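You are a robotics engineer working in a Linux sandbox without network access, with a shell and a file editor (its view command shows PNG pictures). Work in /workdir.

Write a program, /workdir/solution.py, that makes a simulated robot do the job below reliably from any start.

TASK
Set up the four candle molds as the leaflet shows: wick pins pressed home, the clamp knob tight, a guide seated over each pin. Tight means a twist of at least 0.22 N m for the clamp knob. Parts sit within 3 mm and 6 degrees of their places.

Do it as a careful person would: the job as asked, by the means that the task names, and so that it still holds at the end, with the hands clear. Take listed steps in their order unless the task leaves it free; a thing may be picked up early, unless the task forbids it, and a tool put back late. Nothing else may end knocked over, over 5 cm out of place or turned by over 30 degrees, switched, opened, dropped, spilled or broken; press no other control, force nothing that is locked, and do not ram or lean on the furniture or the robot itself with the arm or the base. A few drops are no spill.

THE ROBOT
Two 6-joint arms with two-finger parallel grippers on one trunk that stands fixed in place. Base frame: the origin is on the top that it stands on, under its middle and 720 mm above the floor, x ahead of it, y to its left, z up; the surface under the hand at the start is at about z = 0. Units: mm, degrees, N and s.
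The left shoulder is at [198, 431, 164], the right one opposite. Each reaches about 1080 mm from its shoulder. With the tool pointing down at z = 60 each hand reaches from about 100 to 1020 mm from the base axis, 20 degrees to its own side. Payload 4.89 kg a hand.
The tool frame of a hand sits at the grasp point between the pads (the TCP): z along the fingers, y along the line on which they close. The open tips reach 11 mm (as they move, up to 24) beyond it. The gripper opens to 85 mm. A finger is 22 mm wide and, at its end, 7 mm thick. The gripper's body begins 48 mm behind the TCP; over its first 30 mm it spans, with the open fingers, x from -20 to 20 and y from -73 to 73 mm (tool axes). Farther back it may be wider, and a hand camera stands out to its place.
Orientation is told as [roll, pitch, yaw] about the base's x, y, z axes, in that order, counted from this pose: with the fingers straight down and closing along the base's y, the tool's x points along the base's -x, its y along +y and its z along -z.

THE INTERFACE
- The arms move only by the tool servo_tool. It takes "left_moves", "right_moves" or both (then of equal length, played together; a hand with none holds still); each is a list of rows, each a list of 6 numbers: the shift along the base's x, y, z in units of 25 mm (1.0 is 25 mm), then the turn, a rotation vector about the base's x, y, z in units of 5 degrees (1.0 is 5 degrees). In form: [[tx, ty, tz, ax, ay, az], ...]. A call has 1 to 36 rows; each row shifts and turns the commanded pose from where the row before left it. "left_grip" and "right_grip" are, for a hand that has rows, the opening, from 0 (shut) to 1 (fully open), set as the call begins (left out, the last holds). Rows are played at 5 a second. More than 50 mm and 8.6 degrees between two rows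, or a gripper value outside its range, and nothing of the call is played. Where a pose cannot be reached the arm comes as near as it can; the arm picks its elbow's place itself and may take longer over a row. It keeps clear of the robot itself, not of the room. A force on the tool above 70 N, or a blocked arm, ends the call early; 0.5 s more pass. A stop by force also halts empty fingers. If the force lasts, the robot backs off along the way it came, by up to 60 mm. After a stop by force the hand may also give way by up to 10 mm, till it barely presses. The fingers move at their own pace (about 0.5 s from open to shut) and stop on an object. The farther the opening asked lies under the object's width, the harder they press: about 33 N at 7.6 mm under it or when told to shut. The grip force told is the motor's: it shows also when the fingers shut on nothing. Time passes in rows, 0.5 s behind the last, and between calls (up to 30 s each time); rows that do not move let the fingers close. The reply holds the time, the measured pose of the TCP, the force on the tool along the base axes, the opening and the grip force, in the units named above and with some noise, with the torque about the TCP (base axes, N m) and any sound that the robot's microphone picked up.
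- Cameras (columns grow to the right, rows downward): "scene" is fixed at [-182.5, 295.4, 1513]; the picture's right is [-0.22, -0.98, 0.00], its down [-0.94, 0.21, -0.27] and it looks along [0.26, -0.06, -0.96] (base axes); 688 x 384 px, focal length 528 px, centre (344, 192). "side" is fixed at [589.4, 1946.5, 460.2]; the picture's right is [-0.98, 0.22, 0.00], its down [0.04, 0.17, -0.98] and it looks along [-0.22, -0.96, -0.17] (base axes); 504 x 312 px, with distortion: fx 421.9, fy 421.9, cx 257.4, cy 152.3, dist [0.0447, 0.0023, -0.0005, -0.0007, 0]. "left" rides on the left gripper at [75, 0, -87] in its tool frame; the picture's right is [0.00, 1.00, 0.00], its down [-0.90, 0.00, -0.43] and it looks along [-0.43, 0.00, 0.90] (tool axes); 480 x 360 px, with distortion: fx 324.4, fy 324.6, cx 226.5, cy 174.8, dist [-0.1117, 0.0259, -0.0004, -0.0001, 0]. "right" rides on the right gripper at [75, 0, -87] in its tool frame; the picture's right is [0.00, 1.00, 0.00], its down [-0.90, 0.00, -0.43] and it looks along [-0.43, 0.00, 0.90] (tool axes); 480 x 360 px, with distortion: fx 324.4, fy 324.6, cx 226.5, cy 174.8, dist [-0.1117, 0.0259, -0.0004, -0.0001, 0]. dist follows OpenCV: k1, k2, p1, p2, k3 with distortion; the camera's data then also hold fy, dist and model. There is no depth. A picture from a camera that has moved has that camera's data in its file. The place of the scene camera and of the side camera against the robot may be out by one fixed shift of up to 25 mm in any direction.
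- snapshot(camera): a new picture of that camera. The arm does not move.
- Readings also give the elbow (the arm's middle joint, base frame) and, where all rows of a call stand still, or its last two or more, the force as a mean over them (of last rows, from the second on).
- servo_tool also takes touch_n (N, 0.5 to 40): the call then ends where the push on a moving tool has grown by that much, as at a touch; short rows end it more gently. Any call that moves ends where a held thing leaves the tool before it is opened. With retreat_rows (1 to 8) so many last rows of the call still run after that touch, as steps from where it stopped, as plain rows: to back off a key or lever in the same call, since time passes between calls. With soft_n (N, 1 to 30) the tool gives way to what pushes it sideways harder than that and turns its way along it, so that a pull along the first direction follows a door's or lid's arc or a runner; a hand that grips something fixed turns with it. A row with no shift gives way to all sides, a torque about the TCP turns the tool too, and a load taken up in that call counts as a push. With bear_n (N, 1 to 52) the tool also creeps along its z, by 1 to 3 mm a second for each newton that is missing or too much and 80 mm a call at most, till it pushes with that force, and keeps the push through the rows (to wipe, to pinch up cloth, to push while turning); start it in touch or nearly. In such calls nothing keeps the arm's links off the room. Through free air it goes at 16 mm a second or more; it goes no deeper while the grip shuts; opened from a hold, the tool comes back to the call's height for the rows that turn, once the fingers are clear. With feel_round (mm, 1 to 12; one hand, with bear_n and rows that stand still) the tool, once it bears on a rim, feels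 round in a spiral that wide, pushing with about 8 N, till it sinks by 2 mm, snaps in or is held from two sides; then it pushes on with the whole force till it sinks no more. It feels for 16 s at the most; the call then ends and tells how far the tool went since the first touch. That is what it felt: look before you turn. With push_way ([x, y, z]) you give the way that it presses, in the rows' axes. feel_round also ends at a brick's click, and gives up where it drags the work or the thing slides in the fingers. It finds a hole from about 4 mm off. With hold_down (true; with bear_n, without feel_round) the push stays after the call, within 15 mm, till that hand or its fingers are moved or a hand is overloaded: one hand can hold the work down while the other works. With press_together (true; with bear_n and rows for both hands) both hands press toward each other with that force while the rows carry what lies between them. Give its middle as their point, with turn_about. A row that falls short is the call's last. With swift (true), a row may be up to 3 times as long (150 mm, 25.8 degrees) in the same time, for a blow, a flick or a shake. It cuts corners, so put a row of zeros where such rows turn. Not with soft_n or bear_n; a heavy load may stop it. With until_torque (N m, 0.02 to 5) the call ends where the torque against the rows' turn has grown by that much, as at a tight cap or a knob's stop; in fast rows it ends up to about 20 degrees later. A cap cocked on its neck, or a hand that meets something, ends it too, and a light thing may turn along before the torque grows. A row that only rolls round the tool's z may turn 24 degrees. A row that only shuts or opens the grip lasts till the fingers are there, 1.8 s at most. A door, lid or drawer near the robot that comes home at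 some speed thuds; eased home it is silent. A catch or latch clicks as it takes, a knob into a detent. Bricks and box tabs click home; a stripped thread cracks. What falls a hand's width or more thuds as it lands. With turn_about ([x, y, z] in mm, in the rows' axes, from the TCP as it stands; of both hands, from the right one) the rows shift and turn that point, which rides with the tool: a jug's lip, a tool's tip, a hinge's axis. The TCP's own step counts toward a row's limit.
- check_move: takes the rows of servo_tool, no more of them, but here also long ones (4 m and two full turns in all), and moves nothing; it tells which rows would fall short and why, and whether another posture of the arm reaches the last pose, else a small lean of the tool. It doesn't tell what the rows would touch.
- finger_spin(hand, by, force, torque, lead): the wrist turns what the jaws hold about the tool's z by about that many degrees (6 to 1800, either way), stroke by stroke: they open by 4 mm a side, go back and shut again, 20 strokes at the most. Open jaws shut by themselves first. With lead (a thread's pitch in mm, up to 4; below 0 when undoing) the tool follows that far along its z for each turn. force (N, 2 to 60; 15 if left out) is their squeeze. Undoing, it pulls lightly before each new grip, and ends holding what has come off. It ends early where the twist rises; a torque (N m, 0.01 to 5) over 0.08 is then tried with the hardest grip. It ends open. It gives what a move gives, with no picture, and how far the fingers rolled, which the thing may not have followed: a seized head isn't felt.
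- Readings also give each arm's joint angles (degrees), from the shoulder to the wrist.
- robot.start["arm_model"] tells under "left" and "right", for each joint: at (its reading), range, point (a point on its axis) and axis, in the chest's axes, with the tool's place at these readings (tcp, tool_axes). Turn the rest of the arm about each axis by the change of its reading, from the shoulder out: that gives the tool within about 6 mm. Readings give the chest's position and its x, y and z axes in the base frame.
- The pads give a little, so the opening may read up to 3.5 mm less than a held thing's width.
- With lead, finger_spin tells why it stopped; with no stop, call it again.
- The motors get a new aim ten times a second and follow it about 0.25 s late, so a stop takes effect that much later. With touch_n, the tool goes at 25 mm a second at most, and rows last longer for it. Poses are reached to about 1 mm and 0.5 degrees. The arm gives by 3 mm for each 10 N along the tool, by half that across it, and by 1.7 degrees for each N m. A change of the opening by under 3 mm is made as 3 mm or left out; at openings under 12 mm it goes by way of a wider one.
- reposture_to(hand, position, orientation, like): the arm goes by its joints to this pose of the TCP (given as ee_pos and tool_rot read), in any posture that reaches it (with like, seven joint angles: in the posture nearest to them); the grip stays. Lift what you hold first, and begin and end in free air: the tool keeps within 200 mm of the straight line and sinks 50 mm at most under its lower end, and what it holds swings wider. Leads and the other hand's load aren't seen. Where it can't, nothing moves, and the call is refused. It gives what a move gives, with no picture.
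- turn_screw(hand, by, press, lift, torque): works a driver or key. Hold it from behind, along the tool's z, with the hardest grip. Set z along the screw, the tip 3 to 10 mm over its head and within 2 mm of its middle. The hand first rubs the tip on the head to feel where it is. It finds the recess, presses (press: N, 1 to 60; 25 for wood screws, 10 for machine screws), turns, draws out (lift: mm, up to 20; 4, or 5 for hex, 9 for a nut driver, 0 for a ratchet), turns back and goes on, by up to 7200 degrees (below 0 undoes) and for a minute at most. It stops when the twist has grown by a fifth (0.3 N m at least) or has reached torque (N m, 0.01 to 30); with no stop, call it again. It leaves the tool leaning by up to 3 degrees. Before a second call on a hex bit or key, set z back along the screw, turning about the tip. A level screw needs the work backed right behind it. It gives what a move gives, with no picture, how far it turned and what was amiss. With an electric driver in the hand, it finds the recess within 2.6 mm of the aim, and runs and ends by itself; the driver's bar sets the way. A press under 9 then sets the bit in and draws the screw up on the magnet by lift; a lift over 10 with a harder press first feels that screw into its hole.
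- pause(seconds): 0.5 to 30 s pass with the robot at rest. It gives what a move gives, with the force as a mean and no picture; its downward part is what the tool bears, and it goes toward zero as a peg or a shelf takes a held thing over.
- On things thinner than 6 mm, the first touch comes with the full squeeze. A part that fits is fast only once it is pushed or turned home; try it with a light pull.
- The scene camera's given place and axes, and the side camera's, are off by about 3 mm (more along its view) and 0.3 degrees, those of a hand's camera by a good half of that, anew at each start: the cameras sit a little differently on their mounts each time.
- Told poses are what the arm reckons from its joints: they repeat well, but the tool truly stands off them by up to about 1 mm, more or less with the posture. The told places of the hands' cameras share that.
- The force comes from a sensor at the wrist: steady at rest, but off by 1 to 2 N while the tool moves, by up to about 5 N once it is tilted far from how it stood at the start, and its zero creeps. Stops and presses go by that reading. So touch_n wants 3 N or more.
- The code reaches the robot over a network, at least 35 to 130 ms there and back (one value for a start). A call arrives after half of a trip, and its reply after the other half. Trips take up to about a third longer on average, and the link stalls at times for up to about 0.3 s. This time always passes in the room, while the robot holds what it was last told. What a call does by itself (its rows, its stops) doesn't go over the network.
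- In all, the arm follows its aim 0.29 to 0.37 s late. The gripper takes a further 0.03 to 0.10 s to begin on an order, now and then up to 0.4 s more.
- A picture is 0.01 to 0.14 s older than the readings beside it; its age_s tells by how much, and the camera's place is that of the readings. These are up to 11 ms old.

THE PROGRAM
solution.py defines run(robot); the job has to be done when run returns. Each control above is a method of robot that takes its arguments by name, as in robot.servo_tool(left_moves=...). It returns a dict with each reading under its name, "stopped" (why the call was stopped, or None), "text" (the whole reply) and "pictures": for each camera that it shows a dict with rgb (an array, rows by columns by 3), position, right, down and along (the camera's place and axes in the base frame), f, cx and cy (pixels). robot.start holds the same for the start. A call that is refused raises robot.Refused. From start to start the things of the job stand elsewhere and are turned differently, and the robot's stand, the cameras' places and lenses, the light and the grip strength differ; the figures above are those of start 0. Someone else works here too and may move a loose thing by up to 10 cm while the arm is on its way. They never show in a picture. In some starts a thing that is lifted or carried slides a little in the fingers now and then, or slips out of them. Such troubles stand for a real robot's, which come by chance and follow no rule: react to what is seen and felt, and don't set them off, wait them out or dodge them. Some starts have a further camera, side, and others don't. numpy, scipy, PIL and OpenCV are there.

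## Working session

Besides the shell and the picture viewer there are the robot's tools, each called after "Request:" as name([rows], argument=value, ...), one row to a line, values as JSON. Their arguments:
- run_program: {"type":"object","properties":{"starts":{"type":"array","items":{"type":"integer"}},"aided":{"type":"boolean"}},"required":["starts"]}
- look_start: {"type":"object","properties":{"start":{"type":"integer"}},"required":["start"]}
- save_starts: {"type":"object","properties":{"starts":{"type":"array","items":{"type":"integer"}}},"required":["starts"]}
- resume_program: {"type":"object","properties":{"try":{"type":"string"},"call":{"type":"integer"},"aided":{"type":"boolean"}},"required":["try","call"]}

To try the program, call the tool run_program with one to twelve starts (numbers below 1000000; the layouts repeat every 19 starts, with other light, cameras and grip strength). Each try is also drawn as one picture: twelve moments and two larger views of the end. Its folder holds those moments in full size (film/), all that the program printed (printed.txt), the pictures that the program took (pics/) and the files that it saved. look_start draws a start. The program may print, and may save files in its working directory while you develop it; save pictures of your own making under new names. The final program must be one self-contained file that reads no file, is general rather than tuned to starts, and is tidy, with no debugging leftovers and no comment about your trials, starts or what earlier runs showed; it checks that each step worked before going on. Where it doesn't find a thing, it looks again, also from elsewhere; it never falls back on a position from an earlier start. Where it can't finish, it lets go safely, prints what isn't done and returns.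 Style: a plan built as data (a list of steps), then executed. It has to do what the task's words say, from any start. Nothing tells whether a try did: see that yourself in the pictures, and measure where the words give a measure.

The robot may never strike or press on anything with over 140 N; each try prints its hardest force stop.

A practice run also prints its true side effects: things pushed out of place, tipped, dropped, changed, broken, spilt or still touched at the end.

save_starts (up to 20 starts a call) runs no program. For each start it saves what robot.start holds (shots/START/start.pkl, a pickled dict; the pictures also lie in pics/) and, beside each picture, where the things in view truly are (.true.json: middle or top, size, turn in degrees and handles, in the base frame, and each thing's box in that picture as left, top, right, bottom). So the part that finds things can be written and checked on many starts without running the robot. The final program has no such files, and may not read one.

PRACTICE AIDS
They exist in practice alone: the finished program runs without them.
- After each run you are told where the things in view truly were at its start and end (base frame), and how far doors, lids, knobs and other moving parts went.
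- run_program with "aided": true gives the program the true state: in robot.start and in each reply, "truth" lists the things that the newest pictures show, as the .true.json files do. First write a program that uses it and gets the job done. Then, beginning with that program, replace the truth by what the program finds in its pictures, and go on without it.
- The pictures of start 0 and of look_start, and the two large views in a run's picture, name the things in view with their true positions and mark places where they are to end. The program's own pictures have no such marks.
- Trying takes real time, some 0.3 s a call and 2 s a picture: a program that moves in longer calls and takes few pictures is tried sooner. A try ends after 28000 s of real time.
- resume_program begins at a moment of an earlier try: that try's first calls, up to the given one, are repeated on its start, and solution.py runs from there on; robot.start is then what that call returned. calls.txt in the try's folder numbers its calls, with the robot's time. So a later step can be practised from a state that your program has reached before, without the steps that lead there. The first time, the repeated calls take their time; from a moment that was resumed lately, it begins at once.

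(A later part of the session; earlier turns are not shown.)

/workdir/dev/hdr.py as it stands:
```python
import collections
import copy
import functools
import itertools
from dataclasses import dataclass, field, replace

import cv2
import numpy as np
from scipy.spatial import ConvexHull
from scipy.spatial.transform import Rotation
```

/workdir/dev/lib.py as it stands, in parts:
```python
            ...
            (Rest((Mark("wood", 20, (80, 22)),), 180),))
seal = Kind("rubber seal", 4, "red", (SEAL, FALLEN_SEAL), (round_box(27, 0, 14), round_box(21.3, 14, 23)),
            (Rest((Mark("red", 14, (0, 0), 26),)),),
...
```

View /tmp/a.png

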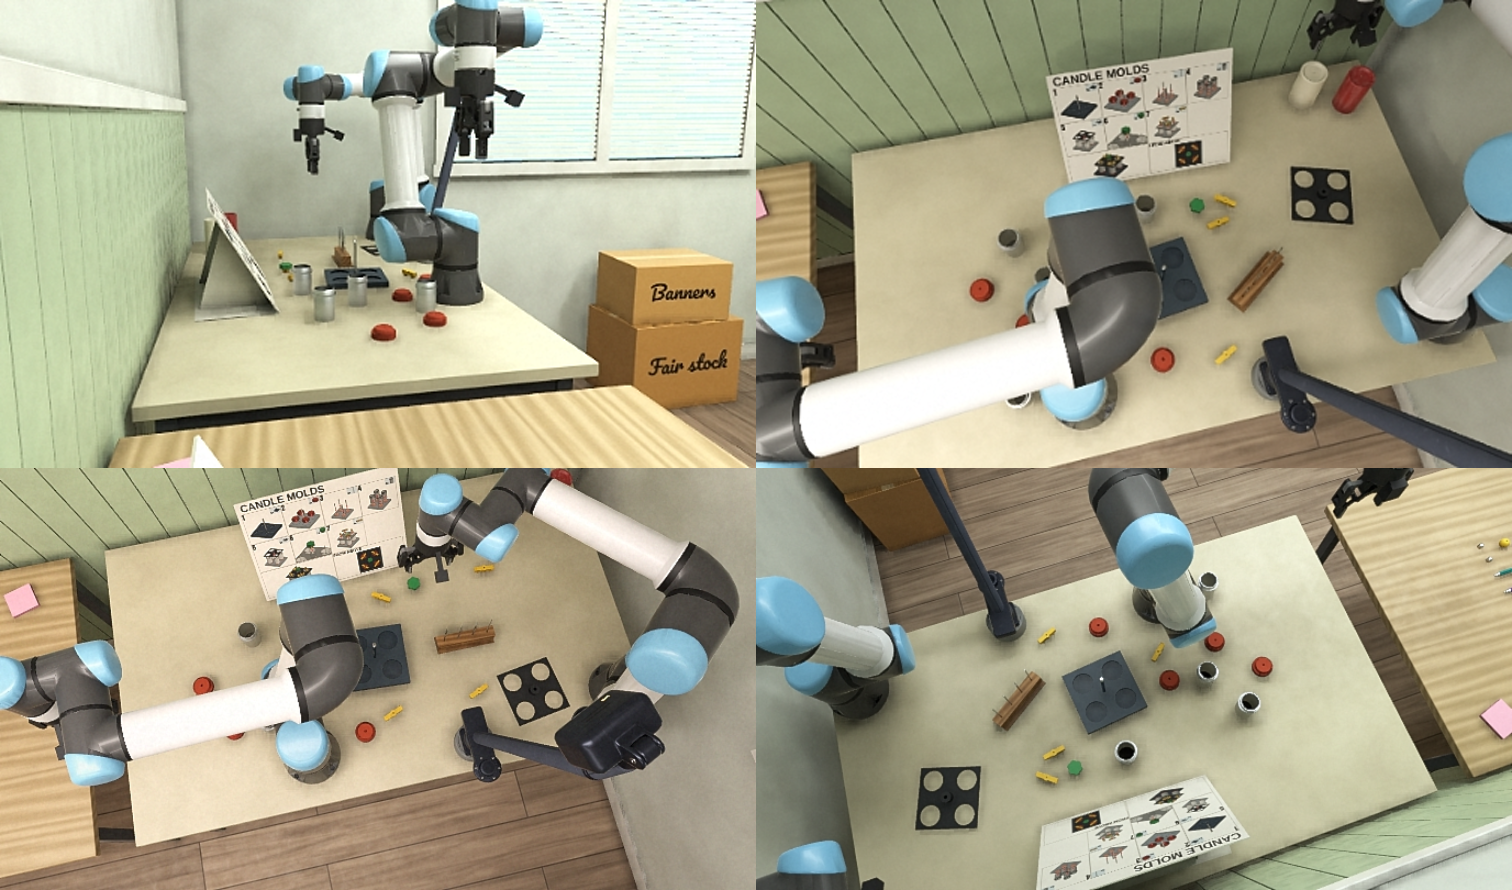

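```bash
cd /workdir; for r in 19 22 29 36 24 37; do echo "--- $r"; grep -a "INJECT\|left the tool\|  found\|^take rubber\|^set aside\|put at\|SLID\|^!!\|closed" runs/029_start$r/log.txt | awk '/^take/{t=$0; c=""; next} /closed/{c=$2; next} /^set aside/{s=$0; next} /INJECT|left the tool/{if(t)print t, "closed", c; t=""} /^!!.*has left/{next} /put at/{next} {print}' | sed 's/stopped in row.*is now t[he]*//; s/rubber seal/seal/g; s/the arm was blocked.*//' | cut -c1-170 | grep -v "tube\|plate\|guide\|knob"; done
```

```text
--- 19
!! seat seal 1: the seal is not where it should be
  found seal (38.5 197.1 0.0 | 0.0 0.0 0.0) 0 TRUE off [ 0. -0.  0.] tilt 0
take seal left (174.5 610.8 25.8 | 0.0 -15.0 -150.0) 1 77.0 [0. 0. 1.] 394.1 closed 48.9
   INJECT seal (390.6 375.0 159.3 | 0.0 -0.1 -74.8)
  found seal (420.0 399.8 23.1 | -179.9 0.2 27.0) 180 TRUE off [ 0. -1.  0.] tilt 180
  found seal (377.1 63.8 23.2 | 179.6 -0.5 141.5) 179 TRUE off [-0.  0.  0.] tilt 180
  found seal (368.2 -46.9 23.2 | 179.9 -0.7 134.5) 179 TRUE off [-0. -0.  0.] tilt 180
  found seal (366.5 63.4 23.3 | 179.7 0.8 -120.4) 179 TRUE off [ 0. -1.  0.] tilt 180
  found seal (421.8 26.8 23.3 | 180.0 0.8 122.8) 179 TRUE off [-1. -1.  0.] tilt 180
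  found seal (372.8 4.7 23.2 | 179.7 -0.6 168.6) 179 
  found seal (454.7 -2.2 23.3 | -179.2 0.3 9.2) 179 TRUE off [-1. -1.  0.] tilt 180
  found seal (401.3 62.4 23.4 | -178.9 0.0 -56.2) 179 TRUE off [-0. -1.  0.] tilt 180
!! seat seal 4: no seal can be brought to its place
  found seal (380.5 -45.7 23.2 | -179.9 0.7 -72.6) 179 TRUE off [-0. -0.  0.] tilt 180
  found seal (376.9 63.1 23.2 | 179.5 0.4 -134.8) 179 TRUE off [ 0. -0.  0.] tilt 180
  found seal (367.2 -46.8 23.4 | -179.6 1.1 -90.2) 179 TRUE off [-0. -0.  0.] tilt 180
  found seal (372.0 62.3 23.3 | 179.2 -0.3 160.5) 179 TRUE off [ 0. -1.  0.] tilt 180
  found seal (415.3 33.0 23.4 | -179.0 0.4 -147.5) 179 TRUE off [1. 0. 0.] tilt 180
  found seal (369.7 3.5 23.2 | 179.8 0.4 -76.7) 180 TRUE off [-1. -1.  0.] tilt 180
  found seal (453.3 -1.2 23.5 | -179.3 1.5 -62.0) 178 TRUE off [-0. -0. -0.] tilt 180
  found seal (399.4 61.0 23.1 | 179.6 -0.2 120.4) 180 TRUE off [ 1. -0.  0.] tilt 180
!! seat seal 4: no seal can be brought to its place
  found seal (403.6 16.6 23.2 | -179.5 0.1 -62.7) 179 TRUE off [-1. -1.  0.] tilt 180
  found seal (394.5 -26.6 23.0 | 180.0 0.1 -161.0) 180 TRUE off [-0. -0.  0.] tilt 180
  found seal (465.6 -0.4 23.2 | 179.6 -0.6 129.1) 179 
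  found seal (376.3 53.8 23.2 | 179.7 0.3 -141.7) 180 TRUE off [-0.  0.  0.] tilt 180
  found seal (415.7 2.7 23.1 | -179.9 0.2 0.0) 180 TRUE off [-1. -1.  0.] tilt 180
  found seal (377.7 -27.2 23.2 | 179.3 -0.3 -92.6) 179 TRUE off [-1. -1.  0.] tilt 180
  found seal (476.8 -6.9 23.3 | -179.4 0.6 18.9) 179 TRUE off [-1. -0.  0.] tilt 180
  found seal (423.8 24.4 23.3 | -179.1 0.5 -71.3) 179 
take seal left (419.3 15.3 26.3 | -0.4 -46.0 64.0) 2 77.0 [ 0.7  0.7 -0. ] 2750.8 closed 49.6
   INJECT seal (368.5 13.4 120.4 | 126.9 -28.5 -40.7)
  found seal (299.7 -159.4 30.4 | -180.0 -65.6 102.5) 114 TRUE off [-0. -1. -2.] tilt 114
  found seal (366.4 -86.3 23.2 | -179.6 0.6 0.0) 179 TRUE off [-0. -1.  0.] tilt 180
  found seal (376.2 19.5 23.1 | -179.8 -0.4 96.7) 180 TRUE off [-0. -1.  0.] tilt 180
take seal left (377.4 9.4 26.2 | -0.2 45.4 -83.5) 2 77.0 [-1. -0. -0.] 2956.1 closed 49.1
   INJECT seal (404.7 -34.1 185.3 | -153.0 89.4 117.4)
  found seal (408.7 -167.0 0.0 | 0.0 0.0 -70.7) 0 TRUE off [-1. -0.  0.] tilt 0
take seal right (408.7 -167.0 28.3 | 0.0 0.0 19.3) 0 77.0 [0. 0. 1.] 3135.0 closed 3.2
   INJECT wick pin (240.5 162.8 150.1 | -0.3 -0.2 71.3)
  found wick pin (245.9 166.9 20.3 | 0.0 -32.2 31.9) 32 TRUE off [-5. -4. 10.] tilt 32
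!! insert wick pin 2: not done yet
  found wick pin (240.9 163.3 20.4 | -0.2 -0.0 58.7) 0 TRUE off [0. 1. 1.] tilt 0
!! The four molds are set up.
--- 22
take seal left (344.6 315.0 28.3 | 0.0 0.0 -30.0) 0 77.0 [0. 0. 1.] 348.5 closed 49.1
   INJECT seal (344.5 315.6 159.9 | 0.0 0.0 -165.5)
  found seal (324.2 305.4 23.1 | 179.9 0.4 -47.9) 180 TRUE off [ 1. -0.  0.] tilt 180
  found seal (387.9 379.0 23.1 | 180.0 0.3 3.9) 180 TRUE off [ 0. -0.  0.] tilt 180
  found seal (322.2 292.9 23.1 | 179.9 0.2 37.4) 180 TRUE off [1. 0. 0.] tilt 180
  found seal (369.5 377.0 23.1 | -179.7 0.1 166.7) 180 TRUE off [0. 0. 0.] tilt 180
!! seat seal 4: the seal is not where it should be
  found seal (384.6 319.4 23.4 | 178.9 -0.5 -167.9) 179 
  found seal (417.4 344.7 23.1 | 179.9 -0.2 -85.2) 180 
  found seal (348.5 281.3 23.0 | -179.9 -0.0 112.5) 180 
  found seal (370.8 319.3 23.1 | 179.9 0.2 25.6) 180 TRUE off [ 1. -0.  0.] tilt 180
  found seal (328.4 395.9 23.2 | -179.5 0.1 104.1) 179 TRUE off [1. 0. 0.] tilt 180
take seal left (337.1 390.7 26.2 | -0.6 45.3 -31.4) 2 77.0 [-0.7  0.7 -0. ] 1023.2 closed 49.1
   INJECT seal (312.4 387.3 174.9 | -171.0 17.0 101.4)
  found seal (301.0 363.0 29.5 | 180.0 -76.6 177.4) 103 TRUE off [ 1.  1. -2.] tilt 103
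  found seal (344.7 351.3 23.4 | -179.7 1.0 6.9) 179 TRUE off [ 0. -0.  0.] tilt 180
  found seal (428.1 325.9 23.3 | -179.7 -0.7 -107.5) 179 TRUE off [1. 0. 0.] tilt 180
  found seal (332.2 285.8 23.0 | -179.9 -0.1 65.9) 180 
  found seal (387.4 376.2 23.4 | 179.5 1.0 -15.5) 179 TRUE off [ 1. -0.  0.] tilt 180
  found seal (322.5 290.5 23.1 | -179.8 -0.1 10.7) 180 TRUE off [ 1. -1.  0.] tilt 180
  found seal (348.2 392.5 23.0 | 179.9 -0.0 21.2) 180 TRUE off [ 1. -0.  0.] tilt 180
  found seal (332.8 283.7 23.1 | 179.9 -0.1 -128.7) 180 TRUE off [0. 0. 0.] tilt 180
!! seat seal 4: no seal can be brought to its place
  found seal (378.8 377.5 23.2 | 179.5 0.3 -70.7) 179 
  found seal (338.5 281.7 23.2 | -179.8 -0.4 90.6) 180 TRUE off [0. 0. 0.] tilt 180
  found seal (349.9 321.4 23.1 | 179.9 -0.1 146.2) 180 
  found seal (398.3 409.2 23.1 | -180.0 0.3 29.2) 180 
  found seal (342.3 314.7 23.1 | 179.8 -0.0 -128.6) 180 TRUE off [1. 0. 0.] tilt 180
  found seal (419.7 388.5 23.2 | -179.4 0.1 163.7) 179 
  found seal (330.3 328.7 23.2 | -179.6 0.4 105.7) 179 TRUE off [ 1. -1.  0.] tilt 180
  found seal (404.0 405.3 23.1 | 179.9 0.4 29.2) 180 TRUE off [ 0. -0.  0.] tilt 180
!! seat seal 4: no seal can be brought to its place
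  found seal (330.7 328.1 23.2 | 179.9 0.6 -49.7) 179 TRUE off [ 0. -0.  0.] tilt 180
  found seal (401.9 405.5 23.1 | 179.8 -0.2 -140.4) 180 TRUE off [0. 0. 0.] tilt 180
  found seal (354.9 312.0 23.1 | -180.0 -0.2 164.4) 180 
  found seal (389.5 342.1 23.1 | 179.9 0.2 11.8) 180 TRUE off [ 1. -0.  0.] tilt 180
  found seal (485.2 303.3 23.3 | 179.3 0.4 -60.8) 179 
take seal left (482.7 313.1 26.4 | 1.1 44.8 105.0) 2 77.0 [-1.  -0.3 -0. ] 2662.8 closed 49.7
   INJECT seal (483.8 305.0 182.9 | -178.3 -0.3 -63.4)
  found seal (297.5 372.7 29.6 | 180.0 -76.0 -177.9) 104 TRUE off [ 1. -0. -2.] tilt 104
!! Not done: seat seal 4; insert wick pin 1; press home wick pin 1; insert wick pin 2; press home wick pin 2; insert wick pin 3; press home wick pin 3; insert wick pin 4;
--- 29
take seal left (68.1 284.3 25.1 | 0.0 -30.0 90.0) 1 77.0 [0. 0. 1.] 279.7 closed 48.4
   INJECT seal (72.8 168.2 160.1 | 0.0 0.0 -0.0)
!! find what is lost: not found: seal
!! find what is lost: not found: seal
!! Not done: find what is lost; seat seal 4; insert wick pin 1; press home wick pin 1; insert wick pin 2; press home wick pin 2; insert wick pin 3; press home wick pin 3;
--- 36
take seal left (374.3 279.0 28.3 | 0.0 0.0 135.0) 0 77.0 [0. 0. 1.] 111.0 closed 49.0
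   stop left  43.3 (377.7 275.9 189.4 | 0.1 0.0 122.9) [-0.3  0.5 -0.5] 132.9
  found seal (377.9 271.8 0.0 | 0.0 0.0 -0.0) 0 TRUE off [0. 1. 0.] tilt 0
  in hand SLID (0.6 0.3 -1.0 | 0.0 8.4 0.0) 0.61 [0.82, 0.8, 0.79, 0.13] 46.7
take seal left (119.6 155.6 28.3 | 0.0 0.0 -90.0) 0 77.0 [0. 0. 1.] 205.2 closed 46.7
   INJECT seal (272.2 100.7 159.8 | -0.1 0.2 91.6)
  found seal (343.7 93.5 38.3 | 180.0 -12.6 165.2) 167 TRUE off [ 2.  1. -0.] tilt 167
  found seal (436.0 -26.8 23.6 | 178.6 1.0 -76.3) 178 TRUE off [ 1. -0. -0.] tilt 180
take seal right (443.4 -19.8 26.5 | 2.2 45.7 45.2) 2 77.0 [-0.5 -0.9 -0. ] 443.4 closed 49.8
   INJECT seal (435.9 -29.6 172.5 | -178.1 2.4 -76.8)
  found seal (448.1 -28.5 23.3 | -179.0 0.3 12.8) 179 
  found seal (486.9 -122.5 23.5 | 178.7 0.6 -56.8) 179 
  found seal (460.6 -30.0 23.3 | -179.2 0.3 42.2) 179 TRUE off [ 2. -0.  0.] tilt 180
  found seal (534.9 315.0 23.3 | 179.2 -0.6 -20.3) 179 
  found seal (448.0 358.0 23.2 | 179.9 0.5 0.0) 179 
  found seal (521.3 303.9 23.4 | 179.4 1.0 11.7) 179 TRUE off [1. 1. 0.] tilt 180
take seal left (521.0 296.8 28.9 | 0.9 -29.2 86.2) 2 77.0 [-0.3  1.  -0. ] 956.9 closed 49.0
   stop left  43.3 (430.3 334.8 179.3 | 4.4 53.7 117.9) [ 0.2 -1.2  5.1] 988.1
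  found seal (620.4 322.8 23.3 | 179.8 -0.7 0.0) 179 TRUE off [0. 1. 0.] tilt 180
take seal left (610.3 322.8 26.2 | -0.2 -45.7 0.2) 2 77.0 [-1.  0. -0.] 1102.2 closed 48.6
   stop left  43.7 (574.5 310.6 175.2 | -14.5 -15.1 43.2) [0.3 0.  2. ] 1132.8
!! find what is lost: not found: seal
!! find what is lost: not found: seal
!! Not done: find what is lost; seat seal 4; insert wick pin 1; press home wick pin 1; insert wick pin 2; press home wick pin 2; insert wick pin 3; press home wick pin 3;
--- 24
take seal left (401.3 52.3 28.3 | 0.0 0.0 90.0) 0 77.0 [0. 0. 1.] 118.3 closed 47.2
   stop left   43.2 (401.4 52.8 48.5 | -0.4 -0.2 89.5) [-0.53  0.46  0.18] 140.4
  found seal (400.9 52.6 0.0 | 0.0 0.0 112.2) 0 TRUE off [ 1. -1.  1.] tilt 0
  in hand SLID (0.2 0.2 -0.6 | 0.1 11.4 0.0) 0.42 [0.93, 0.93, 0.93, 0.15] 46.0
!! seat seal 2: the seal does not go home
  found seal (392.1 420.3 0.0 | 0.0 0.0 -48.5) 0 TRUE off [ 1. -1.  0.] tilt 0
take seal left (344.7 480.2 28.3 | 0.0 0.0 60.2) 0 77.0 [0. 0. 1.] 638.5 closed 3.6
   INJECT wick pin (301.2 -54.4 160.5 | 0.0 0.0 113.2)
  found wick pin (525.4 132.7 2.0 | 0.0 -86.1 86.0) 86 TRUE off [-205.  167.   69.] tilt 0
!! insert wick pin 4: the wick pin is not where it should be
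!! find what is lost: not found: wick pin
!! find what is lost: not found: wick pin
--- 37
  in hand SLID (0.3 -0.4 -1.7 | -0.0 7.7 -0.0) 0.61 [0.88, 0.88, 0.33, 0.11] 48.3
!! seat seal 2: the seal does not go home
take seal left (412.3 635.0 28.3 | 0.0 0.0 135.0) 0 77.0 [0. 0. 1.] 441.6 closed 54.0
!! The four molds are set up.
```

```bash
cd /workdir; ls; wc -l src/*; ls dev; cat dev/build.sh; cat dev/inject.py
```

```text
dev
pics
runs
shots
solution.py
src
src_ctx5
start0
   164 src/00_geometry.py
   115 src/10_kinematics.py
   367 src/20_vision.py
   215 src/30_parts.py
   224 src/40_arms.py
   118 src/50_finding.py
   103 src/55_locating.py
   179 src/60_bench.py
   280 src/65_search.py
   367 src/70_handling.py
    78 src/75_room.py
   163 src/80_fitting.py
    71 src/90_plan.py
  2444 total
a.png
b.png
build.sh
c.png
chk.py
col.py
d.png
d1.py
d2.py
devlog.py
dims1.py
dims2.py
dims3.py
e1.py
e2.py
e3.py
e4.py
e5.py
e6.py
e7.py
e8.py
f_base.png
f_guide.png
f_guide8.png
f_knob.png
f_plate.png
f_plate8.png
f_rack.png
f_seal.png
f_seal8.png
f_tube.png
f_tube8.png
fall.py
fit0.py
from_v.py
hdr.py
inject.py
k.py
kin0.py
l2.py
layouts.pkl
layouts.py
left.png
lg.sh
lib.py
lib0.py
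m8.pkl
m8_left.npy
m8_right.npy
mont.py
off.py
ortho.py
ov0.png
ov1.png
ov2.png
ov3.png
overview.py
prof.py
right.png
rv.py
sd.py
sd2.py
smoke.py
st.py
sv.py
sv2.py
t1.py
t2.py
t3.py
t4.py
t5.py
t_lean.py
t_pin8.py
t_seal.py
t_slid.py
t_slid2.py
t_survey.py
things.py
util.py
why.py
why2.py
why3.py
why4.py
x0.py
x1.py
#!/bin/bash
# usage: build.sh [final] [extra files...]
cd /workdir
python3 - "$@" <<'PY'
import sys,glob
parts=[open(f).read().strip('\n') for f in sorted(glob.glob('src/*.py'))]
head=open('dev/hdr.py').read().strip('\n')
body='\n\n\n'.join(parts)+'\n'
lib=head+'\n\n\n'+open('dev/devlog.py').read()+'\n\n'+body
open('dev/lib.py','w').write(lib)
if sys.argv[1:]==['final']:
    open('solution.py','w').write(head+'\n\n\n'+''.join(l for l in body.splitlines(True) if not l.rstrip().endswith('#dev')))
else:
    open('solution.py','w').write(lib+''.join('\n\n'+open(f).read() for f in sys.argv[1:]))
PY
# dev only: lets things go on purpose, to practise the recovery
_play, _lift, _run = Arm.play, lift, run
INJ = dict(at=None, n=0, rnd=None)
CHANCE = {seal: 0.1, pin: 0.22, tube: 0.1, plate: 0.3, knob: 0.35, guide: 0.1}
def lift(arm, choice):
    if type(arm) is Arm:
        INJ['at'] = None
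        if INJ['n'] < 4 and INJ['rnd'].uniform() < CHANCE[choice.thing.kind]:
            INJ['at'] = int(INJ['rnd'].integers(4, 40))
    _lift(arm, choice)
def play(self, poses, opening=None, **options):
    poses = list(poses)
    if self.held and INJ['at'] is not None and opening is None and set(options) <= {'touch_n'} and options.get('touch_n', 10) == 10:
        k = INJ['at']
        if k >= len(poses):
            INJ['at'] -= len(poses)
        else:
            INJ['at'] = None; INJ['n'] += 1
            stopped = k and _play(self, poses[:k], **options)
            if stopped: return stopped
            log('   INJECT', self.held.kind.name, desc(self.pose @ self.grip))
            _play(self, (poses[k:] + poses[-1:] * 3)[:3], self.opening + 7)
            return _play(self, [self.aim] * 3, self.hold.squeeze)
    return _play(self, poses, opening, **options)
Arm.play = play
def run(robot):
    INJ['rnd'] = np.random.default_rng(int(robot.start['pictures']['scene']['rgb'][::7, ::7].sum()))
    _run(robot)
```

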